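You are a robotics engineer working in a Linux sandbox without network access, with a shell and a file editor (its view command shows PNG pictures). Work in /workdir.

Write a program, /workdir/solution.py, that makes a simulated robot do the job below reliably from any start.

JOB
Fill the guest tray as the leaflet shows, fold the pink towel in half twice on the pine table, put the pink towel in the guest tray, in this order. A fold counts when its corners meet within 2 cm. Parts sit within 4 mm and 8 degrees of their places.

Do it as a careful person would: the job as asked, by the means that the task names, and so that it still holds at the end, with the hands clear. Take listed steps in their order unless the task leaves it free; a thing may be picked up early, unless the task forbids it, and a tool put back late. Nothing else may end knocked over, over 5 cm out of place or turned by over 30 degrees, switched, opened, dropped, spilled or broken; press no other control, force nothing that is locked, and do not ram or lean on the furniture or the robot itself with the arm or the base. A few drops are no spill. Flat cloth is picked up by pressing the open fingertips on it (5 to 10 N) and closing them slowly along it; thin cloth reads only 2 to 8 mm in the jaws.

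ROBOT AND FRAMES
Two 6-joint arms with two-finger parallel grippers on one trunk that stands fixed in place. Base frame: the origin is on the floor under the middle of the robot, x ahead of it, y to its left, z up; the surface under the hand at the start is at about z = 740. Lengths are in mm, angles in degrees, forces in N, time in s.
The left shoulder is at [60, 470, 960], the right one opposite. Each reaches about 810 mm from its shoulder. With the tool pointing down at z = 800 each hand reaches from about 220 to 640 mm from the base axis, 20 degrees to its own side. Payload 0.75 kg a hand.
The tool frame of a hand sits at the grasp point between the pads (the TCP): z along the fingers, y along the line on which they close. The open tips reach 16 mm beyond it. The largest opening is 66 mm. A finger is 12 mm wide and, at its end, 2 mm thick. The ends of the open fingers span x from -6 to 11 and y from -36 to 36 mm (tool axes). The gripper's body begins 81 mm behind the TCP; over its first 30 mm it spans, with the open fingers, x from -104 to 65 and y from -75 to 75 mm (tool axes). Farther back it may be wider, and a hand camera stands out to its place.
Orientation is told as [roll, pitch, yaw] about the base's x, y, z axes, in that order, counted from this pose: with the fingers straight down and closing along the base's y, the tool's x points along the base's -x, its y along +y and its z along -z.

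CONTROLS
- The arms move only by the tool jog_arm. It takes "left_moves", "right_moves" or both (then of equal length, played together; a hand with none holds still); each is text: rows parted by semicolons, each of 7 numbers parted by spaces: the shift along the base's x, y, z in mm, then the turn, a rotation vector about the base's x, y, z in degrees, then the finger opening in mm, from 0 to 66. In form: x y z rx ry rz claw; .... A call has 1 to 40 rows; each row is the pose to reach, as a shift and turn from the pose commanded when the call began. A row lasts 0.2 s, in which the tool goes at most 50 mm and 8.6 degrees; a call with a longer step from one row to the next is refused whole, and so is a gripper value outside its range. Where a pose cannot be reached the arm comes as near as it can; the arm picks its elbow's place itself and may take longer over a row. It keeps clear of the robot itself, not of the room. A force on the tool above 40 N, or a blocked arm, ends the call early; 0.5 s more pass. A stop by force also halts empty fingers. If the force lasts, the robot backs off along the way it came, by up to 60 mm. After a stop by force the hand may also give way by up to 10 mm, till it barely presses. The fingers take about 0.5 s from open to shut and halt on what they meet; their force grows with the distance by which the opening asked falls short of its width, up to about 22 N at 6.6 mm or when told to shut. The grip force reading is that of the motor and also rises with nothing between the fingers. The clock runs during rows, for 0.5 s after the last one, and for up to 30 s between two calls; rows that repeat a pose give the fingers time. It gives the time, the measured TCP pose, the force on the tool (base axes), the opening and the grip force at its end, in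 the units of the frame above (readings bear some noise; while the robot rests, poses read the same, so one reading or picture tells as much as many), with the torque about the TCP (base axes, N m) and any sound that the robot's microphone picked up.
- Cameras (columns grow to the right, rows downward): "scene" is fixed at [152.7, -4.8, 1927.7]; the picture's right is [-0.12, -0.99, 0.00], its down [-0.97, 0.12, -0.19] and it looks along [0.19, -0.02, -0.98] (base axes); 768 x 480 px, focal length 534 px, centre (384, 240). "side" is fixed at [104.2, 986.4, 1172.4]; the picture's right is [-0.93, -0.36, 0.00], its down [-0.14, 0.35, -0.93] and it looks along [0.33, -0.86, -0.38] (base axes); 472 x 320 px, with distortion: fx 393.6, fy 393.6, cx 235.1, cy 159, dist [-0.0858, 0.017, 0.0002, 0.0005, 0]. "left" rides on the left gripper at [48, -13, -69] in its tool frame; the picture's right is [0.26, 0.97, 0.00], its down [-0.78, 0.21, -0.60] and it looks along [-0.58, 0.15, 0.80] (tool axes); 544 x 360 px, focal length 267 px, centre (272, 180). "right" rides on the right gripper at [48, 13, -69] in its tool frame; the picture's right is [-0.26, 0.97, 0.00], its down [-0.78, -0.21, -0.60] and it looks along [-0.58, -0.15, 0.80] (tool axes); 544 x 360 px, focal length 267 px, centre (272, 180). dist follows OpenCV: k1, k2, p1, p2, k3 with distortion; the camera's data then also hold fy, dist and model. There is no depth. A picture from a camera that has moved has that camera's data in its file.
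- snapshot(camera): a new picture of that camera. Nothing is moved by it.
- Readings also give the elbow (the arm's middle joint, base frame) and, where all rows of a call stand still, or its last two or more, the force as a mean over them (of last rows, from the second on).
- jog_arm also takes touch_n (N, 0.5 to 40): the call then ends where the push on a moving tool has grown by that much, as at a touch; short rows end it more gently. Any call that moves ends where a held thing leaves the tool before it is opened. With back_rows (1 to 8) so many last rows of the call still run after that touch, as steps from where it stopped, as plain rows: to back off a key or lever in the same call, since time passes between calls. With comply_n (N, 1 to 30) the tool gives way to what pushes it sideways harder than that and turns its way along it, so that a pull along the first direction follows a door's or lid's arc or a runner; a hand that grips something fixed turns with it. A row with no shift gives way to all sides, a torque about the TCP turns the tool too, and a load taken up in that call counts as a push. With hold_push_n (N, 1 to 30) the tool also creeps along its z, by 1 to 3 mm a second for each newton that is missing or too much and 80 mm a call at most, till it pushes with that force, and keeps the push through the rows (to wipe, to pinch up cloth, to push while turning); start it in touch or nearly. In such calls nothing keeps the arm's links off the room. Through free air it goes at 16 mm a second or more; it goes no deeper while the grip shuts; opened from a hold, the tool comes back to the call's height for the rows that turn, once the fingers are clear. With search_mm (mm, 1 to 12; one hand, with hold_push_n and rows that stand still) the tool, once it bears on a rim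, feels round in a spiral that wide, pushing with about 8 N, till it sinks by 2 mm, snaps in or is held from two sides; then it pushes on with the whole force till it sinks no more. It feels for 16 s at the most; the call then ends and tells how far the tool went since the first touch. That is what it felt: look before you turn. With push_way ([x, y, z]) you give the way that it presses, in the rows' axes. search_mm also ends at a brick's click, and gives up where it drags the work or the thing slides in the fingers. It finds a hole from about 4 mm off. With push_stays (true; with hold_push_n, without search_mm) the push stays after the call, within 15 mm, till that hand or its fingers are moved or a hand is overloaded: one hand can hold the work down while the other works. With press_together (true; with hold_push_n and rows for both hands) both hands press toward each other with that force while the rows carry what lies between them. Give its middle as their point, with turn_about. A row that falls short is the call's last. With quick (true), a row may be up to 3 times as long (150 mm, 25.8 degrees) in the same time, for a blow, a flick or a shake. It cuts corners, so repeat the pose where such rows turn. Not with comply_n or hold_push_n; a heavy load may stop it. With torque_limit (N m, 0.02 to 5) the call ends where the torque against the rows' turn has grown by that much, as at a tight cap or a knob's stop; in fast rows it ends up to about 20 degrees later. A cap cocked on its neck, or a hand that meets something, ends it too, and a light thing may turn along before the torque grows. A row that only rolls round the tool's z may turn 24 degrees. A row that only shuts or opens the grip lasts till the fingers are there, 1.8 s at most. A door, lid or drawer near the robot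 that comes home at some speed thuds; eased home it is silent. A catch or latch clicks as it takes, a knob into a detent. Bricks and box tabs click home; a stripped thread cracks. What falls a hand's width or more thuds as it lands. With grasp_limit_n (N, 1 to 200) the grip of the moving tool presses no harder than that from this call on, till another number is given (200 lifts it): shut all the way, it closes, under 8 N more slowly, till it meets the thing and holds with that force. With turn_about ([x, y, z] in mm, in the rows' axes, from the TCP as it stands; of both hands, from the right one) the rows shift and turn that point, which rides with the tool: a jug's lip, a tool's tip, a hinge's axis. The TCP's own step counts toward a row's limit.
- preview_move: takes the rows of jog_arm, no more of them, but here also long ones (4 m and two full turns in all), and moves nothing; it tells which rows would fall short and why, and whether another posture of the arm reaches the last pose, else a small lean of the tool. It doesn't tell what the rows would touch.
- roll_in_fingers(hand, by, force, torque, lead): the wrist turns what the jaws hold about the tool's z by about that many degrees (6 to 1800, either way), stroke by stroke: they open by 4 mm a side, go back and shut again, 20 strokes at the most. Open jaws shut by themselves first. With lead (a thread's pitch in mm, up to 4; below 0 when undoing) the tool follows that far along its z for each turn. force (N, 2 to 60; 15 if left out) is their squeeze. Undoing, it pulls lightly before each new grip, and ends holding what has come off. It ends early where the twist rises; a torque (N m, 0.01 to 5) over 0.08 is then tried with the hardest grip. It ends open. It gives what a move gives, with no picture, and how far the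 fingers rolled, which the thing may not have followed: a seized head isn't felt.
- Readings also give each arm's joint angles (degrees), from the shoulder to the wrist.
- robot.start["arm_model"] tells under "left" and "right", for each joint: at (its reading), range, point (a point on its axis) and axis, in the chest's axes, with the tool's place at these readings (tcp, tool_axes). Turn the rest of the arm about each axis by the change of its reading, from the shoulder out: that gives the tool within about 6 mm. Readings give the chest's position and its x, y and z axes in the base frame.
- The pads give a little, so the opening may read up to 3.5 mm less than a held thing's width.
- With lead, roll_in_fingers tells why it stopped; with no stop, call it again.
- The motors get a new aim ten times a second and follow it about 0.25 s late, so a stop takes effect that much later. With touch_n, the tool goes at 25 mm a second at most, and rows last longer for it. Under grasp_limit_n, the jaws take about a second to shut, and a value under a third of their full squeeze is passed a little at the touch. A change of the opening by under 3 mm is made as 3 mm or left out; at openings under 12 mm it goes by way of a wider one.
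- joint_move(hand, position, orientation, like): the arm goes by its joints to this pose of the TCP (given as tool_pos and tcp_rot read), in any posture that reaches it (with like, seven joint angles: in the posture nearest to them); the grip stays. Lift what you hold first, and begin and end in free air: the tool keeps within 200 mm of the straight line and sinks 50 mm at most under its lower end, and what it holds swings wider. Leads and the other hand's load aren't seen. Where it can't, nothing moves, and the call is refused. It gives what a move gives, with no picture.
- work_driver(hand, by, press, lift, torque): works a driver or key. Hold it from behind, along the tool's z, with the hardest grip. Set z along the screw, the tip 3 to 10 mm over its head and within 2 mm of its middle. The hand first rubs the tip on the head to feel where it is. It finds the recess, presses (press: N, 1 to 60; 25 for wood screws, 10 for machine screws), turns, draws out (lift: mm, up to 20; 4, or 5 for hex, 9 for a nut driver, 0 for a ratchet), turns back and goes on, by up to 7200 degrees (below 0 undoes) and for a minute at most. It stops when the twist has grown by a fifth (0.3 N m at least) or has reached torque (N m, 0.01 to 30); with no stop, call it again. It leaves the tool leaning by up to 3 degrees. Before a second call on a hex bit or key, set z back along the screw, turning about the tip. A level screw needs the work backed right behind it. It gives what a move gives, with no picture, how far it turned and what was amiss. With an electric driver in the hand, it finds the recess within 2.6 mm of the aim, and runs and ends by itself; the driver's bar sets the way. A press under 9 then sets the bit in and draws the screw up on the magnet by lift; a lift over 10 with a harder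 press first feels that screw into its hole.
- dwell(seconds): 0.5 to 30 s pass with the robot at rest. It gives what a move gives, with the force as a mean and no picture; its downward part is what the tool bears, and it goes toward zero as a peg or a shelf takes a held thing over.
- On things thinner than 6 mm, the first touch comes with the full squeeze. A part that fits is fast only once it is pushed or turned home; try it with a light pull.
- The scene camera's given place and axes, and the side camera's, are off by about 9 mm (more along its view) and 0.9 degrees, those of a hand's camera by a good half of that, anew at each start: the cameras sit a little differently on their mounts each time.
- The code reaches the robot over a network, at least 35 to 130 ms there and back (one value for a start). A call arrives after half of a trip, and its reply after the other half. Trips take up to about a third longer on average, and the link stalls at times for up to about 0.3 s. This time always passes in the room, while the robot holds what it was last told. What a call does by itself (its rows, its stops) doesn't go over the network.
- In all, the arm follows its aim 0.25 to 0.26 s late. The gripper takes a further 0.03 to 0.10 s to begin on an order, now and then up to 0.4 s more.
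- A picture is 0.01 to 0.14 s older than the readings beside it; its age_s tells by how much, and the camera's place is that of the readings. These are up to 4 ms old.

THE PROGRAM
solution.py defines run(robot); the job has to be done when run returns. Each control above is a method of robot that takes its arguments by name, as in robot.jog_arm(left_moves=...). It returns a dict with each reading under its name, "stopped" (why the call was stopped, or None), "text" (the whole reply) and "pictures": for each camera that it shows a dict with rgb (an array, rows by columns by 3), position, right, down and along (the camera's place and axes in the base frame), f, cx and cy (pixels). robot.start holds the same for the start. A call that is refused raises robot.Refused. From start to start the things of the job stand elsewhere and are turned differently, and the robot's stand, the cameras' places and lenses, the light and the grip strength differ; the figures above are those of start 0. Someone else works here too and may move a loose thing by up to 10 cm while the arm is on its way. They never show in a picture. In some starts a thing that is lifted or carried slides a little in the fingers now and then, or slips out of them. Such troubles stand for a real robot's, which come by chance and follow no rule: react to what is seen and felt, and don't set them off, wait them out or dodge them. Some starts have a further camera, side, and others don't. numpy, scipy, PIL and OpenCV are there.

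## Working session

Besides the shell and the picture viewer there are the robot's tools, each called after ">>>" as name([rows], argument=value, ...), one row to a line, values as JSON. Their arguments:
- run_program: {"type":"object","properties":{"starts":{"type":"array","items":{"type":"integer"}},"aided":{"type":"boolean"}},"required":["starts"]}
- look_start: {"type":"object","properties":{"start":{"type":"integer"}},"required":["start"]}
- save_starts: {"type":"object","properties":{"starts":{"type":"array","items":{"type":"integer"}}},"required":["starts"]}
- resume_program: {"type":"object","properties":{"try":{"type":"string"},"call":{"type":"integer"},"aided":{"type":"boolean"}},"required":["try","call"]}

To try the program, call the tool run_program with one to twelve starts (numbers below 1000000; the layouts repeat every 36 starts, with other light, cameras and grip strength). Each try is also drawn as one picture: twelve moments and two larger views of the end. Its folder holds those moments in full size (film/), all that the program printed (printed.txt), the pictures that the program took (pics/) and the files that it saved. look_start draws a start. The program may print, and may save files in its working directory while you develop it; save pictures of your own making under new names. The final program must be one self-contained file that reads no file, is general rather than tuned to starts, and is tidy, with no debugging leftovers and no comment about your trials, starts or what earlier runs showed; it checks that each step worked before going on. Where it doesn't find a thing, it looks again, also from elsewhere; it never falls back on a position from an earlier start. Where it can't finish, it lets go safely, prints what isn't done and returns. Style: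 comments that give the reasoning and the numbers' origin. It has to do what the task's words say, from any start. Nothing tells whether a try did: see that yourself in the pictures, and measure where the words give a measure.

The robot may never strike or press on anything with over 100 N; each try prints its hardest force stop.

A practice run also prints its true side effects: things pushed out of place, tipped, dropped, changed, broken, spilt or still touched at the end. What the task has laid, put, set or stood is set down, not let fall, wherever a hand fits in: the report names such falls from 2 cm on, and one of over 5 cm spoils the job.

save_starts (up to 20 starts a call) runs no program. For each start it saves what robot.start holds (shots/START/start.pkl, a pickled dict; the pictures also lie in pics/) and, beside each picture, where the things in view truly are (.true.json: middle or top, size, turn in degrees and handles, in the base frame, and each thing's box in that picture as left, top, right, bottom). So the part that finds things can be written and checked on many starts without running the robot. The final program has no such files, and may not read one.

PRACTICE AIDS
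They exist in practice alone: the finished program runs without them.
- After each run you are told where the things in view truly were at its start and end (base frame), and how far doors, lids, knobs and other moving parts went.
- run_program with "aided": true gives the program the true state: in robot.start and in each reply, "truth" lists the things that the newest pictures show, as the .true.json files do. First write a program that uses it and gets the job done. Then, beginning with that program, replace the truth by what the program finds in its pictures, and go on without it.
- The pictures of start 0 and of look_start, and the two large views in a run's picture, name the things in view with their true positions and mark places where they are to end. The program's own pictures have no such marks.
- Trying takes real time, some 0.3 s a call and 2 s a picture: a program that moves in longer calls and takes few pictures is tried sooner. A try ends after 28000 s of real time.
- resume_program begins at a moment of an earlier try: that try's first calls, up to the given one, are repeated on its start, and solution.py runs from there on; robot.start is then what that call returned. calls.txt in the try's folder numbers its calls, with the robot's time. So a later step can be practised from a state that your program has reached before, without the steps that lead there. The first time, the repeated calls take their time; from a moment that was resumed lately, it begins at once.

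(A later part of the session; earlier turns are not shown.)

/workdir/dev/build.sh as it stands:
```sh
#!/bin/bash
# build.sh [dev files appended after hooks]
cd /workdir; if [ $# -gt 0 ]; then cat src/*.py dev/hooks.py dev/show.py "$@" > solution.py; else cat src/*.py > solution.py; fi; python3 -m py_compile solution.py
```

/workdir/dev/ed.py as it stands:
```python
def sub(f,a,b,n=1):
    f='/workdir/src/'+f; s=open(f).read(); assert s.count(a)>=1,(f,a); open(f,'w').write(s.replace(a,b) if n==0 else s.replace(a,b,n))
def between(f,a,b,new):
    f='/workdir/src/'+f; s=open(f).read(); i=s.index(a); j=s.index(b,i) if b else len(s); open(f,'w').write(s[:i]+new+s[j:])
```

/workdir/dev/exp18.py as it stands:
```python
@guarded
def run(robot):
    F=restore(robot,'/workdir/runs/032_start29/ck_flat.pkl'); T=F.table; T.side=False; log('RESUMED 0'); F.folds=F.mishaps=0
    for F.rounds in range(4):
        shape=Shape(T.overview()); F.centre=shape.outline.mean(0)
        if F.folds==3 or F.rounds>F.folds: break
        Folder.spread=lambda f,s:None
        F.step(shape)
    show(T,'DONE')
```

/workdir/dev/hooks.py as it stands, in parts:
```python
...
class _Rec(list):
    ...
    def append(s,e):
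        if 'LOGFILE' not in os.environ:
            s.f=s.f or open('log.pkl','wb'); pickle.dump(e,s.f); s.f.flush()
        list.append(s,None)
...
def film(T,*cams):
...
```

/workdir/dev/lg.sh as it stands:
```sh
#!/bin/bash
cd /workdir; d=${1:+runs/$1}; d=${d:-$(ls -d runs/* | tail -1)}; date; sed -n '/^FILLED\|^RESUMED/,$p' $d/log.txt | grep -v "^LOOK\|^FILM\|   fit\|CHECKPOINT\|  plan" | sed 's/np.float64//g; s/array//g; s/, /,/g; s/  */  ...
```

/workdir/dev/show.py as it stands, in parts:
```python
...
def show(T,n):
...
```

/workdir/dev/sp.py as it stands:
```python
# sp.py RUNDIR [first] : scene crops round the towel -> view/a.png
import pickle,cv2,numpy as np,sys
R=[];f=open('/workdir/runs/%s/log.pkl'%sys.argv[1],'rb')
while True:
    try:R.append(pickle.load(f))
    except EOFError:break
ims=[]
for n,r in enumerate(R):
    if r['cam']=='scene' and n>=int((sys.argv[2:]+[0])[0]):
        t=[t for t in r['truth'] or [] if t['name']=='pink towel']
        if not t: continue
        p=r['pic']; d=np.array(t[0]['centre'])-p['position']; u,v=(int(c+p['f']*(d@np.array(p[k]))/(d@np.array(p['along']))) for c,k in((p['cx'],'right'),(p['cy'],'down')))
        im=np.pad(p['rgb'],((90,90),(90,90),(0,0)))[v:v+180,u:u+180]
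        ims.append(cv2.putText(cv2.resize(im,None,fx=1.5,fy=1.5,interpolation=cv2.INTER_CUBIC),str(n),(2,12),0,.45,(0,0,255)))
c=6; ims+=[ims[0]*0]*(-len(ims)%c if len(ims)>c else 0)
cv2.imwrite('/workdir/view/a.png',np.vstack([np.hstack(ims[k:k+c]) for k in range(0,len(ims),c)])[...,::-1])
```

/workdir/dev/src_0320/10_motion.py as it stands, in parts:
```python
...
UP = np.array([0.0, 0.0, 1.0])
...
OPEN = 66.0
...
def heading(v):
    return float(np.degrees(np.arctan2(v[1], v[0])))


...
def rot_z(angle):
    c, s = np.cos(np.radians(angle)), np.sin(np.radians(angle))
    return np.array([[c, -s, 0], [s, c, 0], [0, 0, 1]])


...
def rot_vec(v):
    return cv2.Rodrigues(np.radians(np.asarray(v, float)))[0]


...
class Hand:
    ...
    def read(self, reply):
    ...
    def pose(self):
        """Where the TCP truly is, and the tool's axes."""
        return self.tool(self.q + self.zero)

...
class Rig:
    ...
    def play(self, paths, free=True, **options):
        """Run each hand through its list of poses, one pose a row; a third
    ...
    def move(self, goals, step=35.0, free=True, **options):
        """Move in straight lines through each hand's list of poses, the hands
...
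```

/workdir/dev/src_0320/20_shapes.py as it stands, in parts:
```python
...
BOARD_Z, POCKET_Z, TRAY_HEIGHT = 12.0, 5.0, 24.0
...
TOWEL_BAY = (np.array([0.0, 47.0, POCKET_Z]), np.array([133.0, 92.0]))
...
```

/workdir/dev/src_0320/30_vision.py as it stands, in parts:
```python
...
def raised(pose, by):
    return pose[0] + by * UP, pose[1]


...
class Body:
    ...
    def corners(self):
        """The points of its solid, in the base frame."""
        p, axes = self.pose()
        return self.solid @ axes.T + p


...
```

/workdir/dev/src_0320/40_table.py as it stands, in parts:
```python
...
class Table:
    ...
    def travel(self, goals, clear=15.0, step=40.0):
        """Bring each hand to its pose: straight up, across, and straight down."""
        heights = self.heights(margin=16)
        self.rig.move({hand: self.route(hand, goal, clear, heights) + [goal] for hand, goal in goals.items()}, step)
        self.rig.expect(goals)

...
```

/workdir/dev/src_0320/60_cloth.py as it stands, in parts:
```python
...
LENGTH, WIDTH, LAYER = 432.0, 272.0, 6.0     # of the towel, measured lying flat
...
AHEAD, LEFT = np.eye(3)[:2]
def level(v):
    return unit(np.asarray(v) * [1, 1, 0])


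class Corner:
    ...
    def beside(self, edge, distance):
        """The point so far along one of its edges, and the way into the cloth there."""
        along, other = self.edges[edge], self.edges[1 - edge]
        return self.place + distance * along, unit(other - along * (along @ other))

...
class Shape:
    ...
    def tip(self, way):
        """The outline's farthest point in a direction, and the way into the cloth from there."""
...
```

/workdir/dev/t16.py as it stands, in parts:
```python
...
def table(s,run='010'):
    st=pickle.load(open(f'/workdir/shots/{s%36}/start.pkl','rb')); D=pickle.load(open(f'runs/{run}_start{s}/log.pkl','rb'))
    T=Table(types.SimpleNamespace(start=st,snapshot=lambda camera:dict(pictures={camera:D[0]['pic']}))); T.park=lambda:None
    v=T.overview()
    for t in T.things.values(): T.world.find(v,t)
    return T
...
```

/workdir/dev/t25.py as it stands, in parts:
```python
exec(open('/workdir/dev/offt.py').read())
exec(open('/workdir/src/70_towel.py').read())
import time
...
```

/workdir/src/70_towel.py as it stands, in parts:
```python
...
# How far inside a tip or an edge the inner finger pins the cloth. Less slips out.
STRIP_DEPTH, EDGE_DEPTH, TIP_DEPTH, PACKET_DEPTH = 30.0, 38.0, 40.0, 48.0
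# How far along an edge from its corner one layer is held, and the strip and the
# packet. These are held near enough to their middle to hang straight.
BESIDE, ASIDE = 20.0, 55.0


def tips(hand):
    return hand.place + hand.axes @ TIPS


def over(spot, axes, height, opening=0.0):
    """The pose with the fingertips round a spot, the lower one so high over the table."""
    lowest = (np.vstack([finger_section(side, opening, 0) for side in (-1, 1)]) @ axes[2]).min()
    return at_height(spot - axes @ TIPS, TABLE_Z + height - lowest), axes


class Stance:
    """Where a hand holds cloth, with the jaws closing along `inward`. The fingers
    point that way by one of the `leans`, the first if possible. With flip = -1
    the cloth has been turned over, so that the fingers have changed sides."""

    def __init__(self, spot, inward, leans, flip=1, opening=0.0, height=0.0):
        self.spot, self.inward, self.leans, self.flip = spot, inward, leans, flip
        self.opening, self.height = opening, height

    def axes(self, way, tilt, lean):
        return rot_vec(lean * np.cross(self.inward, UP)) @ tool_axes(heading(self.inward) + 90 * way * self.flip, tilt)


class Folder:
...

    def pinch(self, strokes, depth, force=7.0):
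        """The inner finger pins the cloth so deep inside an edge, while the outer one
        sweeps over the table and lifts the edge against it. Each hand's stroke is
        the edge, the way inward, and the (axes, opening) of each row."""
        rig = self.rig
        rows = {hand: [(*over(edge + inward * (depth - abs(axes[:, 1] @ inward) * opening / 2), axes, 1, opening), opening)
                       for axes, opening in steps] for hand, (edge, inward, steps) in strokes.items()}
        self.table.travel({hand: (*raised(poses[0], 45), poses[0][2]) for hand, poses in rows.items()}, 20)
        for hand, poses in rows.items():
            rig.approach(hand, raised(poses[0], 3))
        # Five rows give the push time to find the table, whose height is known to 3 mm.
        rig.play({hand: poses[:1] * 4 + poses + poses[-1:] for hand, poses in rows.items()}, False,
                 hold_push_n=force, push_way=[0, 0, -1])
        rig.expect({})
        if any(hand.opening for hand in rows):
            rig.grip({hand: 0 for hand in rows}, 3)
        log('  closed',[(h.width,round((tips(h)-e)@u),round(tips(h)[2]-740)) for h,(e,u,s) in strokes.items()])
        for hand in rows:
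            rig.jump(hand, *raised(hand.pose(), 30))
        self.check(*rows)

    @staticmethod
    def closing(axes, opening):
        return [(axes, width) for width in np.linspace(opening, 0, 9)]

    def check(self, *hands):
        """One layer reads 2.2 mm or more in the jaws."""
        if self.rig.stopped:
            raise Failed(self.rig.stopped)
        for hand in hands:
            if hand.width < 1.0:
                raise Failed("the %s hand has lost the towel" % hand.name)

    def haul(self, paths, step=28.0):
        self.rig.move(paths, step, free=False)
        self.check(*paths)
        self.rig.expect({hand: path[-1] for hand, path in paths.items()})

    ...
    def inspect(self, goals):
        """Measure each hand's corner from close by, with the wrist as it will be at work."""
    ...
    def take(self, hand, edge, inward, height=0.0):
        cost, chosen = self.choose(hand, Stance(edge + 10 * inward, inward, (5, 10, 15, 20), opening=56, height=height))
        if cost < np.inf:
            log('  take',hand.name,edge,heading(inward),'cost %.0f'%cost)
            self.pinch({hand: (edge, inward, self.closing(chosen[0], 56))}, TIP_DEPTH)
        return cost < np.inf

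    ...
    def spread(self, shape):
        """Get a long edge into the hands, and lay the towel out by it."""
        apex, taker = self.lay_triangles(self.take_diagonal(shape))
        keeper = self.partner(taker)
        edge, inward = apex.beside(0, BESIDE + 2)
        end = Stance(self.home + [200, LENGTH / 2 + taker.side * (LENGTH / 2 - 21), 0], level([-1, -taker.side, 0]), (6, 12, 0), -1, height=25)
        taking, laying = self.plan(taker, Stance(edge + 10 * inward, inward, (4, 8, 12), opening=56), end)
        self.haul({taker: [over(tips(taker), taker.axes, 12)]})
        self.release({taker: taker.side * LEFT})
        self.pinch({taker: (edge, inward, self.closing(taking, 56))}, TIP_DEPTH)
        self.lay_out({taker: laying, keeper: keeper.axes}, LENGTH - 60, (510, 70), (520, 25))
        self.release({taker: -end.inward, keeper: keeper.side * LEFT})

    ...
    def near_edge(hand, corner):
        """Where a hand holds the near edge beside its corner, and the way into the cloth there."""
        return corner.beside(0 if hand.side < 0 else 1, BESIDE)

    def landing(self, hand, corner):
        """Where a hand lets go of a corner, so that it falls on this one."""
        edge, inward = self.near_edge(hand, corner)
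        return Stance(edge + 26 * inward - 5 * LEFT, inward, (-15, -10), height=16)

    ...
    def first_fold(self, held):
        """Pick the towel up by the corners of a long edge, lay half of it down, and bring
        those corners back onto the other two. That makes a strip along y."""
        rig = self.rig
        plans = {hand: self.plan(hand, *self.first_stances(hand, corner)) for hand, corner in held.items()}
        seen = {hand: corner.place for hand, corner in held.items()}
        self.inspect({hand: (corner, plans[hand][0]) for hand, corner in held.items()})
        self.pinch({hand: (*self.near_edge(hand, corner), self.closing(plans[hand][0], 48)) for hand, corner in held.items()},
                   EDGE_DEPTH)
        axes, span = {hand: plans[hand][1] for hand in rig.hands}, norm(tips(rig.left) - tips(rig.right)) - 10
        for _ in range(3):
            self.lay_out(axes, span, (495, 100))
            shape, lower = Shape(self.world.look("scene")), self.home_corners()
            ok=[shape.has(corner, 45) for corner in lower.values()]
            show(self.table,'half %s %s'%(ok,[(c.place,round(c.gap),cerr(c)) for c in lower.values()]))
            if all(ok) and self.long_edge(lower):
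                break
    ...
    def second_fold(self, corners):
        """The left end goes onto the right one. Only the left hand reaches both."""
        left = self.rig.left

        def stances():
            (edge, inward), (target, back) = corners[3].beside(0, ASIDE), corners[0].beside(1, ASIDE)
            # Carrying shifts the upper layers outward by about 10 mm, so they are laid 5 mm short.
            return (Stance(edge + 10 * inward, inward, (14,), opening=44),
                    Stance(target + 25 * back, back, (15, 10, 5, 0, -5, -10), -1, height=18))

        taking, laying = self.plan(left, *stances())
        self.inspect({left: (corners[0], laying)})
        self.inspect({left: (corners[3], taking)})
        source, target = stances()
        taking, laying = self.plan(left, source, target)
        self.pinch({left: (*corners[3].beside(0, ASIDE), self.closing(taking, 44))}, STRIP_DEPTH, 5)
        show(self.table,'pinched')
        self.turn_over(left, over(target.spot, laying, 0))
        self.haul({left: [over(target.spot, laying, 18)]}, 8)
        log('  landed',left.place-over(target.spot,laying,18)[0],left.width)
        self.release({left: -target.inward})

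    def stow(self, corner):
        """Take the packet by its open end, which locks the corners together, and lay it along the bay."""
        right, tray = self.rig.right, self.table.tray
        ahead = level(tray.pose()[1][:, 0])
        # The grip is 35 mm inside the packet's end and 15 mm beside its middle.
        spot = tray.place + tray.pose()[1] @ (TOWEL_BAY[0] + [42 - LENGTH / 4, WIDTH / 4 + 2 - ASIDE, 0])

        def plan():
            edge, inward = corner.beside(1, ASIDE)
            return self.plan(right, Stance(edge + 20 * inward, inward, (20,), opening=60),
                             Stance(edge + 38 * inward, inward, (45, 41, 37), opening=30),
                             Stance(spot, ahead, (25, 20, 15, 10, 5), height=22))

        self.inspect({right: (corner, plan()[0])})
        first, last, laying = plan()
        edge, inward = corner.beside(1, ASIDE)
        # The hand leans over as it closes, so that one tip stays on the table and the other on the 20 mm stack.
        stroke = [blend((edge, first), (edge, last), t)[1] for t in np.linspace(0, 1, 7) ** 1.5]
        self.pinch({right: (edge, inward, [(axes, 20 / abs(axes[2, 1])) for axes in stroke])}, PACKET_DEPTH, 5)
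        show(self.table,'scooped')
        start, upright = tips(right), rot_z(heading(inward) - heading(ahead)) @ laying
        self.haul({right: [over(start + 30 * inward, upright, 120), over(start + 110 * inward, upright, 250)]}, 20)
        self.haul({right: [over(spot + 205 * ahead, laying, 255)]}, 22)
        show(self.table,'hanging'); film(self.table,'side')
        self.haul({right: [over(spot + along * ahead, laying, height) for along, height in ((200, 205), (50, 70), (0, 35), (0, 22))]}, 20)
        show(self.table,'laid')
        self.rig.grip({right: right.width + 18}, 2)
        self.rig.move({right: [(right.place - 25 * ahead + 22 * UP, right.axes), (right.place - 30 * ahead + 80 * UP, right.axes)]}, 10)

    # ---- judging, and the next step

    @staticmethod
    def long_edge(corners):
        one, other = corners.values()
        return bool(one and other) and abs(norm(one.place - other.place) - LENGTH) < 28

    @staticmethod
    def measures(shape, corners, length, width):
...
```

```bash
cd /workdir; cp -r src dev/src_0435; python3 - <<'E'
exec(open('/workdir/dev/ed.py').read())
f='70_towel.py'
sub(f,'''STRIP_DEPTH, EDGE_DEPTH, TIP_DEPTH, PACKET_DEPTH = 30.0, 38.0, 40.0, 48.0
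''','''STRIP_DEPTH, EDGE_DEPTH, TIP_DEPTH, PACKET_DEPTH = 30.0, 38.0, 40.0, 56.0
''')
sub(f,'''BESIDE, ASIDE = 20.0, 55.0
''','''BESIDE, ASIDE = 20.0, 55.0
# The pinch of the packet, row by row: opening, added lean, and height of the outer tip. While the
# inner tip rests on the 20 mm stack, the outer one first stays down to catch the lowest layer.
# Then it rises; going on underneath, it would fold that layer under.
PACKET_STROKE = ((66, 2.5, 0), (56, 6, 0), (46, 10, 0), (38, 7, 4), (30, 3, 8), (22, 0, 10), (14, 0, 11), (7, 0, 12), (0, 0, 14))
''')
sub(f,'''class Stance:''','''def closing(opening):
    """The stroke that pinches one or two layers: the jaws just shut along the table."""
    return [(width, 0, 0) for width in np.linspace(opening, 0, 9)]


def stroke_poses(pin, inward, axes, stroke, floor=1.0):
    """The rows of a stroke, through which the inner fingertip stays over the pin."""
    poses = []
    for opening, lean, height in stroke:
        leant = rot_vec(lean * np.cross(inward, UP)) @ axes
        poses.append((*over(pin - inward * abs(leant[:, 1] @ inward) * opening / 2, leant, floor + height, opening), opening))
    return poses


class Stance:''')
between(f,'    def pinch(self','        self.table.travel({hand: (*raised(poses[0], 45)','''    def pinch(self, holds, depth, stroke, force=7.0):
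        """The inner finger pins the cloth so deep inside an edge, while the outer one
        sweeps over the table and lifts the edge against it. Each hand's hold is
        the edge, the way inward, and the tool's axes."""
        rig = self.rig
        rows = {hand: stroke_poses(edge + depth * inward, inward, axes, stroke) for hand, (edge, inward, axes) in holds.items()}
''')
sub(f,"in strokes.items()])","in holds.items()])")
between(f,'    @staticmethod\n    def closing','    def check(self','')
sub(f,"self.pinch({hand: (edge, inward, self.closing(chosen[0], 56))}, TIP_DEPTH)","self.pinch({hand: (edge, inward, chosen[0])}, TIP_DEPTH, closing(56))")
sub(f,"self.pinch({taker: (edge, inward, self.closing(taking, 56))}, TIP_DEPTH)","self.pinch({taker: (edge, inward, taking)}, TIP_DEPTH, closing(56))")
sub(f,"""self.pinch({hand: (*self.near_edge(hand, corner), self.closing(plans[hand][0], 48)) for hand, corner in held.items()},
                   EDGE_DEPTH)""","self.pinch({hand: (*self.near_edge(hand, corner), plans[hand][0]) for hand, corner in held.items()}, EDGE_DEPTH, closing(48))")
sub(f,"self.pinch({left: (*corners[3].beside(0, ASIDE), self.closing(taking, 44))}, STRIP_DEPTH, 5)","self.pinch({left: (*corners[3].beside(0, ASIDE), taking)}, STRIP_DEPTH, closing(44), 5)")
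sub(f,"Stance(edge + 26 * inward - 5 * LEFT,","Stance(edge + (28.5 + 1.5 * hand.side) * inward + 2 * LEFT,")
sub(f,"Stance(target + 25 * back,","Stance(target + 30 * back,")
between(f,'    def stow(self','    # ---- judging','''    def stow(self, corner):
        """Take the packet by its open end, which locks the corners together, and lay it along the bay."""
        right, tray = self.rig.right, self.table.tray
        ahead = level(tray.pose()[1][:, 0])
        # The end falls 43 mm behind the fingers. It is laid 8 mm far, so that they can open short of the wall.
        spot = tray.place + tray.pose()[1] @ (TOWEL_BAY[0] + [47 - LENGTH / 4, WIDTH / 4 + 2 - ASIDE, 0])

        def plan():
            edge, inward = corner.beside(1, ASIDE)
            return self.plan(right, Stance(edge + PACKET_DEPTH * inward, inward, (15,), height=14),
                             Stance(edge + 25 * inward, inward, (20,), opening=OPEN), Stance(spot, ahead, (15, 10, 5), height=22))

        self.inspect({right: (corner, plan()[0])})
        taking, _, laying = plan()
        edge, inward = corner.beside(1, ASIDE)
        self.pinch({right: (edge, inward, taking)}, PACKET_DEPTH, PACKET_STROKE, 6)
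        show(self.table,'scooped')
        start, upright = tips(right), rot_z(heading(inward) - heading(ahead)) @ laying
        self.haul({right: [over(start + 30 * inward, upright, 120), over(start + 100 * inward, upright, 230)]}, 20)
        self.haul({right: [over(spot + 165 * ahead, laying, 232)]}, 22)
        self.rig.robot.dwell(seconds=1)
        show(self.table,'hanging'); film(self.table,'side')
        self.rig.play({right: [over(spot + along * ahead, laying, POCKET_Z + height)
                               for along, height in ((120, 180), (75, 135), (45, 100), (25, 75))]}, False, quick=True)
        self.haul({right: [over(spot + along * ahead, laying, POCKET_Z + height) for along, height in ((5, 40), (0, 17))]}, 20)
        show(self.table,'laid')
        self.rig.play({right: stroke_poses(spot, ahead, laying, PACKET_STROKE[-3:1:-1], POCKET_Z + 4)}, False)
        self.rig.move({right: [(right.place - 12 * ahead + 18 * UP, right.axes), (right.place - 30 * ahead + 70 * UP, right.axes)]}, 10)

''')
E
dev/build.sh dev/exp18.py
```

```text
(no output)
```

>>> resume_program(try="032_start29", call=434, aided=true)

```text
start 29: the program ran to its end; ended at 788 s after 61 calls; force stops 0; side effects: none; picture: runs/051_start29/film.png
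truly, at the start (base frame, mm): soap dish middle [442.0, 399.0, 750.0], turned -50.0 degrees; guest soap middle [653.0, 260.0, 752.0], turned 67.0 degrees; tumbler middle [552.0, 171.0, 784.0], turned 143.0 degrees; guest lotion middle [301.0, 148.0, 780.0], turned 109.0 degrees; guest shampoo middle [532.0, 280.0, 780.0], turned 28.0 degrees; pink towel middle [470.0, 4.0, 760.0], its own corners [[352.0, 36.0, 743.0], [432.0, -59.0, 743.0], [567.0, -128.0, 744.0], [370.0, 14.0, 764.0]], 28% lying open; pine table top [615.0, -100.0, 740.0], turned -90.0 degrees; guest tray top [445.0, -338.0, 745.0], turned -90.0 degrees
truly, at the end (base frame, mm): soap dish middle [367.0, -481.0, 755.0], turned 90.0 degrees; guest soap middle [365.0, -483.0, 761.0], turned 90.0 degrees; tumbler middle [536.0, -481.0, 789.0], turned 16.0 degrees; guest lotion middle [459.0, -460.0, 784.0], turned -36.0 degrees; guest shampoo middle [458.0, -503.0, 784.0], turned -71.0 degrees; pink towel middle [452.0, -325.0, 758.0], its own corners [[342.0, -277.0, 748.0], [342.0, -274.0, 757.0], [346.0, -268.0, 763.0], [352.0, -269.0, 771.0]], 26% lying open; pine table top [615.0, -100.0, 740.0], turned -90.0 degrees; guest tray top [445.0, -338.0, 745.0], turned -90.0 degrees; guest tray middle [445.0, -385.0, 752.0], turned -90.0 degrees
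```

```bash
cd /workdir; dev/lg.sh; python3 dev/sp.py $(ls runs | tail -1)
```

```text
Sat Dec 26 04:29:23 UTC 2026
RESUMED 0
STEP folds 0 area 1.04 [3,3,3,5] t685 open 1.00 [[569,1,743],[293,11,743],[324,445,743],[597,430,745]] [27.4,26.7]
 inspect right 2 [0.7 1.9 0. ] err [[0,-2,-3]]
 inspect left 2 [ 0.2 -3.7 0. ] err [[-4,-3,-3]]
 closed [(6.1,36,5),(7.3,38,2)]
half [np.True_,np.True_] [(([321.7, -7. ,740. ]),4,'err [[-3,-4,-4]]'),(([324.2,431.4,740. ]),4,'err [[-3,-2,-3]]')] t712 open 0.70 [[325,-3,744],[497,7,833],[327,433,743],[497,418,845]] [3.
 hover right 2 [-0.3 0.8 0. ] err [[-2,-1,-4]]
 hover left 2 [-0.4 1.7 0. ] err [[-3,-4,-3]]
 landed [([-0.3,-0.5,1.4],3.8),([0.1,-0.4,-0.8],3.8)]
landed t716 open 0.52 pairs [23,8,11] [27,-4,15] [3.8,3.8]
STEP folds 1 area 0.52 [2,2,2,6] t724 open 0.52 pairs [10,9,5] [1,-2,6] [43.9,43.6]
 sides [439 130 440 137] area 1.02
 inspect left 2 [ 1.9 -2.7 0. ] err [[0,-4,-3],[-10,-13,-8]]
 inspect left 2 [ 1.9 -2.4 0. ] err [[-1,1,-9],[0,-1,-3]]
 closed [(8.4,26,4)]
pinched t741 open 0.51 pairs [10,9,5] [-6,-7,6] [5.0,43.6]
 landed [-1.9 -2.8 4. ] 4.0
STEP folds 2 area 0.26 [5,4,2,5] t754 open 0.25 stack [327,-2,743] [[9,8,5],[1,1,32],[7,13,40]] max 15 [43.6,43.6]
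 sides [223 131 199 141] area 0.94
 inspect right 2 [1.3 2.4 0. ] err [[0,-4,-3],[-9,-12,-8],[-1,-5,-35],[-7,-17,-43]]
 closed [(9.2,60,14)]
scooped t766 open 0.23 stack [345,24,755] [[-6,0,2],[-16,2,34],[-13,31,48]] max 34 [43.6,8.8]
hanging t775 open 0.08 stack [505,-286,967] [[-2,-13,3],[26,22,33],[47,10,47]] max 54 [43.6,8.4]
laid t780 open 0.23 stack [346,-283,762] [[2,2,12],[18,20,30],[42,12,46]] max 44 [43.6,8.4]
DONE t788 open 0.26 stack [342,-277,748] [[0,3,9],[4,9,15],[10,8,23]] max 13 [43.6,46.2]
```

View /workdir/view/a.png

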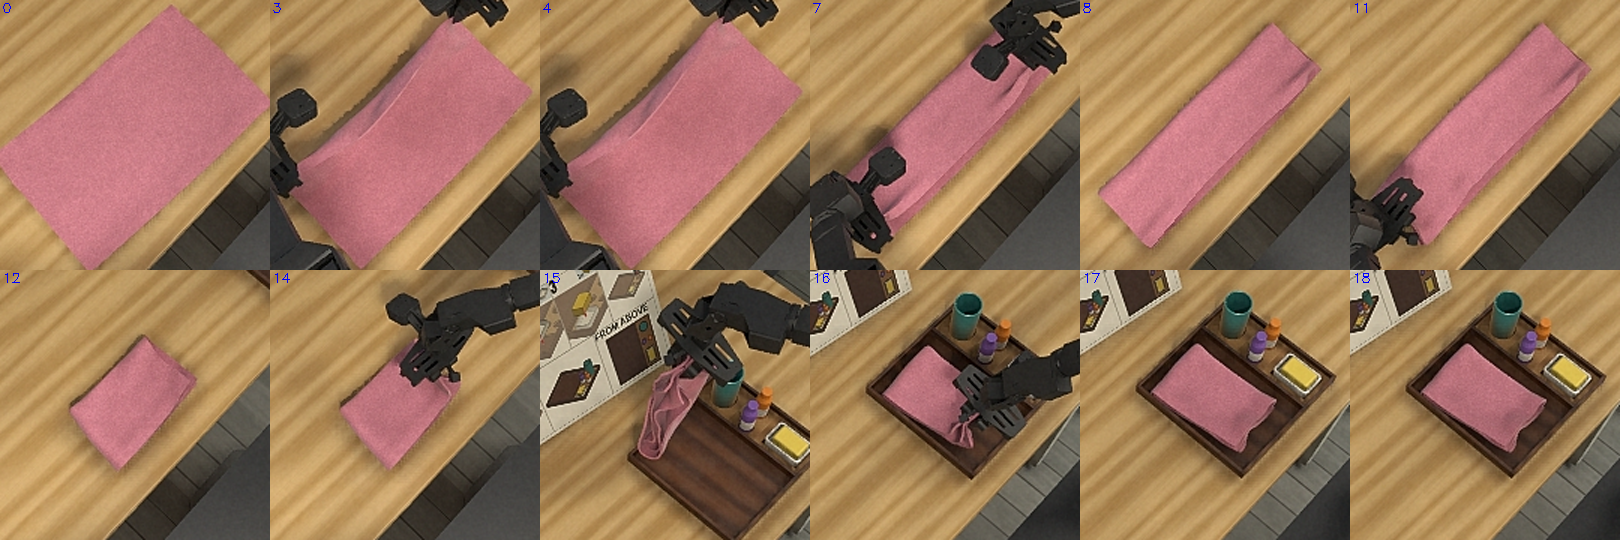

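```bash
cd /workdir; python3 - <<'E'
exec(open('/workdir/dev/ed.py').read())
sub('70_towel.py',"Stance(edge + (28.5 + 1.5 * hand.side) * inward + 2 * LEFT,","Stance(edge + (26.5 + 1.5 * hand.side) * inward - 1 * LEFT,")
E
grep -v "^   fit" runs/045_start34/log.txt | sed -n '/PLAN tumbler right/,/PLAN guest sh/p' | cut -c1-140 | head -70; echo; grep -v "^LOOK" runs/045_start10/log.txt | sed -n '/PLAN/,$p' | cut -c1-140 | head -50
```

```text
PLAN tumbler right tilt 8 w 56 spot None 
LOOK 46 right t=233.1 call 183
LOOK 47 right t=234.9 call 185
LOOK 48 right t=238.9 call 189
   hold 53.8 [ 0.2 -0.   0.3] [ 0.1 -0.2 -0.2]
LOOK 49 right t=251.4 call 200
   hold 53.6 [-0.1 -0.1  0.1] [-0.1  0.1 -0. ]
LOOK 50 right t=253.2 call 202
   hold 53.6 [-0.1 -0.1  0. ] [-0.1  0.1  0.1]
   above [ 0.6 -0.7 10.3]
   first 4.828918356989334
LOOK 51 right t=255.8 call 205
   hold 53.4 [ 0.1 -0.5  1.3] [0.2 1.  0.6]
   down [ 4.5 -1.4  6.3] 0.0
LOOK 52 right t=257.6 call 207
   hold 53.3 [ 0.2 -0.1 -0. ] [0.  0.2 0.4]
   above [ 0.7  1.2 10.2]
   first 3.2929955228114522
LOOK 53 right t=263.7 call 212
   hold 53.1 [ 0.1 -0.1  0. ] [0.  0.1 0.2]
   down [ 2.3 -5.   6.8] 0.0
LOOK 54 right t=265.5 call 214
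   hold 53.1 [ 0.1 -0.  -0. ] [0.  0.1 0.2]
   above [ 0.1  0.7 10. ]
   first 2.7870921117100806
LOOK 55 right t=266.8 call 216
   hold 53.1 [ 0. -0.  0.] [ 0.  0. -0.]
   down [1.4 0.3 7.4] 0.0
LOOK 56 right t=268.6 call 218
   hold 53.1 [0. 0. 0.] [ 0. -0.  0.]
   above [-2.   0.   9.7]
   first 2.2904063016532064
LOOK 57 right t=273.1 call 222
   hold 53.1 [0. 0. 0.] [ 0. -0.  0.]
   down [0.3 0.7 7.5] 0.0
LOOK 58 right t=274.9 call 224
   hold 53.1 [-0.  0. -0.] [ 0. -0. -0.]
   above [ 1.2 -0.1  8.7]
   first 1.3933654584969872
LOOK 59 right t=277.9 call 227
   hold 53.1 [-0.  0. -0.] [-0. -0.  0.]
   down [2.8 0.2 7.2] 0.0
LOOK 60 right t=279.7 call 229
   hold 53.1 [-0.  0. -0.] [-0.  -0.   0.1]
   above [0.9 1.2 9.9]
   first 2.5910377699170795
LOOK 61 right t=282.6 call 232
   hold 53.1 [-0.  0.  0.] [-0. -0.  0.]
   down [2.3 1.4 7.4] 0.0
LOOK 62 right t=284.4 call 234
   hold 53.1 [-0.  0. -0.] [-0. -0. -0.]
   above [-1.  -1.9  9.4]
   first 1.6906350449493175
LOOK 63 right t=287.4 call 237
   hold 53.1 [-0.  0.  0.] [ 0. -0.  0.]
   down [ 1.7 -1.6  8.1] 0.0
LOOK 64 right t=289.2 call 239
   hold 53.1 [-0.  0. -0.] [-0. -0.  0.]
   above [-0.9  1.1  9.8]
   first 1.2859551240482006
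LOOK 65 right t=292.1 call 242
   hold 53.1 [-0.  0.  0.] [-0. -0.  0.]
   down [1.  1.4 9.3] 0.0
LOOK 66 right t=293.9 call 244
   hold 53.1 [0. 0. 0.] [ 0. -0.  0.]
FAILED the tumbler does not go into its seat
LOOK 67 right t=313.0 call 258
   hold 53.1 [ 0.  0. -0.] [ 0. -0.  0.]
LOOK 68 right t=317.4 call 262
LOOK 69 scene t=320.1 call 264

PLAN soap dish left tilt 0 w 56 spot [268. -16. 740.] 
   fit guest tray True 28/28/28 chi 1.4 sd 0.08 err [ 3.1 -0.1 -0. ] yaw 0.0 tilt 0.1/0
   fit soap dish True 58/58/60 chi 3.0 sd 0.23 err [2.4 3.1 0. ] yaw -0.1 tilt 0.0/0
   fit soap dish True 76/76/76 chi 1.7 sd 0.25 err [ 2.5  3.2 -0. ] yaw -0.1 tilt 0.1/0
   fit soap dish True 71/72/89 chi 0.2 sd 0.38 err [ 2.3  3.1 -0.4] yaw 0.1 tilt 0.3/0
   hold 55.2 [ 0.2 -0.2 -0. ] [ 0.1 -0.1 -0.2]
STOP stopped in row 3 (left hand): the held thing left the tool; the commanded pose is now the measured one
FAILED the soap dish has slipped
   fit guest tray True 249/251/251 chi 0.4 sd 0.26 err [ 3.3 -0.1 -0. ] yaw 0.1 tilt 0.1/0
   fit soap dish True 58/58/58 chi 1.6 sd 0.28 err [  6.   -0.1 -32. ] yaw 2.7 tilt 0.0/13
   fit guest soap True 65/65/65 chi 2.0 sd 0.33 err [ 1.   4.3 -0. ] yaw -0.3 tilt 0.0/0
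   fit tumbler True 35/36/36 chi 3.9 sd 0.24 err [ 2.2  5.4 -0.4] tilt 0.1/0
   fit guest shampoo True 24/24/24 chi 0.4 sd 0.30 err [ 2.   3.4 -0.3] tilt 0.1/0
   fit guest lotion True 25/25/25 chi 1.0 sd 0.18 err [ 0.5  2.7 -0.6] tilt 0.2/0
FAILED no way was found to take it to the tray
   fit guest tray True 250/252/252 chi 0.3 sd 0.25 err [ 3.2 -0.   0. ] yaw 0.1 tilt 0.1/0
   fit soap dish True 58/58/58 chi 1.3 sd 0.27 err [  5.9  -0.3 -32. ] yaw 2.7 tilt 0.0/13
   fit guest soap True 65/65/65 chi 1.5 sd 0.34 err [ 0.9  3.8 -0. ] yaw -0.3 tilt 0.0/0
   fit tumbler True 36/36/36 chi 3.7 sd 0.28 err [ 1.9  4.9 -0.4] tilt 0.1/0
   fit guest shampoo True 24/24/24 chi 0.3 sd 0.27 err [ 1.6  3.  -0.3] tilt 0.1/0
   fit guest lotion True 26/26/26 chi 1.1 sd 0.25 err [ 0.4  2.4 -0.6] tilt 0.2/0
FAILED no way was found to take it to the tray
   fit guest tray True 249/252/252 chi 0.2 sd 0.23 err [3.1 0.  0. ] yaw 0.1 tilt 0.1/0
   fit soap dish True 58/58/58 chi 1.3 sd 0.28 err [  5.9  -0.4 -32. ] yaw 2.7 tilt 0.0/13
   fit guest soap True 65/65/65 chi 1.6 sd 0.31 err [0.7 3.5 0. ] yaw -0.4 tilt 0.0/0
   fit tumbler True 35/36/36 chi 3.6 sd 0.24 err [ 1.6  4.5 -0.4] tilt 0.1/0
   fit guest shampoo True 24/24/24 chi 0.2 sd 0.27 err [ 1.3  2.8 -0.3] tilt 0.1/0
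   fit guest lotion True 25/25/25 chi 0.9 sd 0.18 err [ 0.3  2.1 -0.6] tilt 0.2/0
FAILED no way was found to take it to the tray
   fit guest tray True 250/252/252 chi 0.1 sd 0.23 err [3.1 0.1 0. ] yaw 0.1 tilt 0.1/0
   fit soap dish True 58/58/58 chi 1.3 sd 0.28 err [  5.8  -0.5 -32. ] yaw 2.7 tilt 0.0/13
   fit guest soap True 65/65/65 chi 1.5 sd 0.33 err [0.6 3.2 0. ] yaw -0.4 tilt 0.0/0
   fit tumbler True 36/36/36 chi 3.6 sd 0.27 err [ 1.4  4.1 -0.4] tilt 0.1/0
   fit guest shampoo True 23/23/23 chi 0.2 sd 0.23 err [ 1.1  2.6 -0.3] tilt 0.1/0
   fit guest lotion True 26/26/26 chi 0.9 sd 0.25 err [ 0.2  1.9 -0.6] tilt 0.2/0
FAILED no way was found to take it to the tray
   fit guest tray True 251/252/252 chi 0.1 sd 0.23 err [3.1 0.1 0. ] yaw 0.2 tilt 0.1/0
   fit soap dish True 58/58/58 chi 1.2 sd 0.28 err [  5.8  -0.6 -32. ] yaw 2.7 tilt 0.0/13
   fit guest soap True 65/65/65 chi 1.4 sd 0.31 err [0.5 3.  0. ] yaw -0.4 tilt 0.0/0
   fit tumbler True 36/36/36 chi 3.6 sd 0.29 err [ 1.2  3.9 -0.4] tilt 0.1/0
   fit guest shampoo True 23/23/23 chi 0.2 sd 0.20 err [ 0.9  2.5 -0.3] tilt 0.1/0
   fit guest lotion True 25/25/25 chi 0.9 sd 0.17 err [ 0.1  1.7 -0.6] tilt 0.3/0
FAILED no way was found to take it to the tray
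   fit guest tray True 250/252/252 chi 0.1 sd 0.23 err [3.1 0.2 0. ] yaw 0.2 tilt 0.1/0
   fit soap dish True 58/58/58 chi 1.2 sd 0.27 err [  5.8  -0.7 -32. ] yaw 2.7 tilt 0.1/13
   fit guest soap True 65/65/65 chi 1.3 sd 0.32 err [0.4 2.8 0.1] yaw -0.4 tilt 0.0/0
   fit tumbler True 36/36/36 chi 3.5 sd 0.28 err [ 0.9  3.7 -0.3] tilt 0.1/0
   fit guest shampoo True 23/23/23 chi 0.1 sd 0.21 err [ 0.7  2.3 -0.3] tilt 0.1/0
   fit guest lotion True 26/26/26 chi 1.0 sd 0.24 err [ 0.   1.5 -0.7] tilt 0.3/0
FAILED no way was found to take it to the tray
```

```bash
cd /workdir; grep -n "def footing" -B2 -A22 src/30_vision.py; grep -n "def find(" -A62 src/30_vision.py; cat dev/pics.py | head -22
```

```text
433-        return False
434-
435:    def footing(self, place):
436-        """The height at which a thing would stand here, and the spread of its pose."""
437-        tray = self.things["guest tray"]
438-        if tray.local is not None and (np.abs(relative(tray.local, (place, DOWN))[0][:2]) < TRAY_HALF).all():
439-            return TABLE_Z + 8, (60, 60, 4, 3, 3, 15)
440-        return TABLE_Z, STANDING
441-
442-    def find(self, view, thing, near=None):
443-        """Look for a thing anywhere on the table, or within 160 mm of `near`:
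444-        try its outline at each patch of its colour. Returns whether it is there."""
445-        tray = thing.name == "guest tray"
446-        top = thing.solid[:, 2].max()
447-        # Of the turns that look alike, the one nearest to the last is kept, since a grasp may be planned on it.
448-        last = 0 if thing.local is None or not thing.upright else thing.yaw
449-        if top < 30:
450-            stances = [rot_z(yaw) for yaw in (range(-45, 46, 3) if tray else last + np.arange(-90, 90, 10))]
451-        else:    # a round thing that has been in a hand may have toppled
452-            stances = [rot_z(last)] + [rot_z(yaw) @ rot_y(90) for yaw in range(0, 360 * thing.handled, 12)]
453-        before, trials = (thing.local, thing.holder, self.cov.copy()), []
454-        thing.holder = None
455-        for blob in blobs(view.likeness("brown" if tray else thing.pieces[0].colour) > 0.5, 15):
456-            middle = np.argwhere(blob).mean(0)[::-1]
457-            z, spread = (TABLE_Z, STANDING) if tray else self.footing(view.hit(middle, TABLE_Z + 0.8 * top))
442:    def find(self, view, thing, near=None):
443-        """Look for a thing anywhere on the table, or within 160 mm of `near`:
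444-        try its outline at each patch of its colour. Returns whether it is there."""
445-        tray = thing.name == "guest tray"
446-        top = thing.solid[:, 2].max()
447-        # Of the turns that look alike, the one nearest to the last is kept, since a grasp may be planned on it.
448-        last = 0 if thing.local is None or not thing.upright else thing.yaw
449-        if top < 30:
450-            stances = [rot_z(yaw) for yaw in (range(-45, 46, 3) if tray else last + np.arange(-90, 90, 10))]
451-        else:    # a round thing that has been in a hand may have toppled
452-            stances = [rot_z(last)] + [rot_z(yaw) @ rot_y(90) for yaw in range(0, 360 * thing.handled, 12)]
453-        before, trials = (thing.local, thing.holder, self.cov.copy()), []
454-        thing.holder = None
455-        for blob in blobs(view.likeness("brown" if tray else thing.pieces[0].colour) > 0.5, 15):
456-            middle = np.argwhere(blob).mean(0)[::-1]
457-            z, spread = (TABLE_Z, STANDING) if tray else self.footing(view.hit(middle, TABLE_Z + 0.8 * top))
458-            place = at_height(view.hit(middle, z + 0.8 * top), z)
459-            if not (150 < place[0] < 900 and abs(place[1]) < 800) or near is not None and norm(place - near) > 160:
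460-                continue
461-            corners = view.project(np.vstack([piece.points for piece in thing.pieces]) + place)
462-            size = blob.sum() / cv2.contourArea(cv2.convexHull(np.float32(corners)))
463-            # The leaflet and the walls have white patches too, but no wood round them.
464-            around = grown(blob, 7) & ~grown(blob, 3) & ~(view.likeness("robot") > 0)
465-            wooden = np.max([view.likeness(colour) for colour in ("wood", "brown", "pink")], 0)[around].sum() > 0.5 * around.sum()
466-            if not 0.15 < size < 2.5 or near is None and not wooden:
467-                continue
468-            for axes in stances:
469-                head = 0.8 * top * axes[:, 2]
470-                height = z + head[2] - (thing.solid @ axes[2]).min()
471-                thing.local = (view.hit(middle, height) - head, axes)
472-                score, shift = self.match(view, thing, np.clip(0.5 * np.sqrt(blob.sum()), 4, 40))
473-                trials.append((score * (1 if axes[2, 2] > 0.5 else 0.9), (view.hit(middle + shift, height) - head, axes), spread))
474-        for score, thing.local, spread in sorted(trials, key=lambda trial: -trial[0])[:2]:
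475-            self.doubt(thing, spread)
476-            if score > 0.2 and self.fit(view, thing, least=0.45):
477-                return True
478-        thing.local, thing.holder, self.cov = before
479-        return False
480-
481-
482-def nearest_edges(image, uv, normals, reach):
483-    """Along each normal, the offset of the steepest fall within `reach`
484-    pixels, to a fraction of a pixel, and whether there is a clear one."""
485-    line = np.arange(-reach - 1, reach + 1.01, 0.5)
486-    profile = sample(image, uv[:, None] + line[:, None] * normals[:, None])
487-    fall, line = profile[:, :-3] - profile[:, 3:], (line[:-3] + line[3:]) / 2
488-    rows = np.arange(len(uv))
489-    k = np.clip((fall * np.exp(-0.5 * (line / reach) ** 2)).argmax(1), 1, len(line) - 2)
490-    for _ in range(2):
491-        k = np.clip(k + (fall[rows, k + 1] > fall[rows, k]) - (fall[rows, k - 1] > fall[rows, k]), 1, len(line) - 2)
492-    a, b, c = (fall[rows, k + i] for i in (-1, 0, 1))
493-    offsets = line[k] + 0.5 * np.clip((a - c) / (2 * np.minimum(a - 2 * b + c, -1e-6)), -1, 1)
494-    return offsets, (b > 0.08) & (b >= a) & (b >= c)
# pics.py run start i j k... -> view/a.png (LOOK indices)
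import os; os.system("rm -f /workdir/view/a.png")
import sys,pickle,cv2,numpy as np,glob
def recs(run):
    f=open(f'/workdir/runs/{run}/log.pkl','rb'); out=[]
    while True:
        try: e=pickle.load(f)
        except EOFError: return out
        if isinstance(e,list): return e
        out.append(e)
run,s=sys.argv[1:3]; D=recs(f'{run}_start{s}')
idx=[k for a in sys.argv[3:] for k in (range(int(a.split('-')[0]),int(a.split('-')[1])+1) if '-' in a else [int(a)])]
ims=[]
for k in idx:
    im=D[k]['pic']['rgb'][...,::-1].copy()
    if im.shape[1]!=544: im=cv2.resize(im,(544,340),interpolation=cv2.INTER_AREA)
    cv2.putText(im,'%d %s w%.1f'%(k,D[k]['cam'],D[k]['width'] or 0),(3,14),0,.5,(0,255,0)); ims.append(im)
cols=3 if len(ims)>4 else 2
M=np.zeros(((len(ims)+cols-1)//cols*360,min(cols,len(ims))*544,3),np.uint8)
for k,i in enumerate(ims): M[k//cols*360:k//cols*360+i.shape[0],k%cols*544:k%cols*544+544]=i
cv2.imwrite('/workdir/view/a.png',M)
```

```bash
cd /workdir; grep -v "^   hold" runs/045_start34/log.txt | sed -n '/LOOK 49 /,/LOOK 54 /p' | cut -c1-140; grep -v "^   fit" runs/045_start34/log.txt | sed -n '/LOOK 69 /,/PLAN guest sh/p' | cut -c1-100 | grep -v LOOK | head -20; python3 dev/pics.py 045 34 50 51 57 65
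```

```text
LOOK 49 right t=251.4 call 200
   fit guest tray True 58/88/418 chi 16.6 sd 0.41 err [ 1.8 -4.3  0. ] yaw -0.0 tilt 0.0/0
   fit tumbler True 60/60/91 chi 0.5 sd 0.41 err [-4.2 -5.1 -0.8] tilt 0.7/1
LOOK 50 right t=253.2 call 202
   fit guest tray False 43/59/384 chi 0.8 sd 0.57 
   fit tumbler True 60/60/91 chi 0.3 sd 0.55 err [-3.7 -4.7  0.1] tilt 0.4/0
   above [ 0.6 -0.7 10.3]
   first 4.828918356989334
LOOK 51 right t=255.8 call 205
   fit guest tray False 34/61/377 chi 15.4 sd 0.54 
   fit tumbler False 27/59/92 chi 42.5 sd 0.53 
   fit tumbler True 51/52/89 chi 0.1 sd 0.46 err [-3.4 -5.2  0.2] tilt 2.0/2
   down [ 4.5 -1.4  6.3] 0.0
LOOK 52 right t=257.6 call 207
   fit guest tray True 49/69/389 chi 3.1 sd 0.47 err [ 3.6 -2.9  0. ] yaw -0.1 tilt 0.0/0
   fit tumbler True 53/56/88 chi 2.9 sd 0.74 err [-3.3 -4.7  0.1] tilt 0.6/1
   above [ 0.7  1.2 10.2]
   first 3.2929955228114522
LOOK 53 right t=263.7 call 212
   fit guest tray True 45/66/389 chi 10.3 sd 0.51 err [3.9 1.8 0. ] yaw -0.1 tilt 0.0/0
   fit tumbler True 51/53/88 chi 1.6 sd 0.63 err [-2.8 -5.   0.7] tilt 0.8/1
   down [ 2.3 -5.   6.8] 0.0
LOOK 54 right t=265.5 call 214
PLAN tumbler right tilt 8 w 56 spot None 
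   hold 53.1 [-0.3 -0.2  0.5] [-0.1 -0.  -0. ]
   hold 53.1 [-0.2 -0.1  0. ] [-0.1 -0.  -0.1]
   hold 53.1 [-0.1 -0.1  0. ] [-0.1  0.   0. ]
   above [-0.1 -0.   9.3]
   first 3.0842659793630673
   hold 53.1 [-0. -0.  0.] [-0.  0.  0.]
   down [2.1 0.5 6.4] 0.0
   hold 53.1 [-0. -0.  0.] [-0.  0.  0.]
   above [ 0.1  0.3 10.4]
   first 4.252851470651535
   hold 53.1 [-0.  -0.1  0.1] [-0.   0.   0.1]
   down [ 3.6 -0.1  6.2] 0.0
   hold 53.1 [-0. -0.  0.] [-0.  -0.   0.1]
   above [-0.7 -0.7 10.6]
   first 4.1858279856475065
   hold 53.1 [-0. -0.  0.] [-0. -0.  0.]
   down [ 2.8 -0.3  6.6] 0.0
   hold 53.1 [-0.  0.  0.] [-0. -0.  0.]
   above [-0.8 -0.3  9.6]
```

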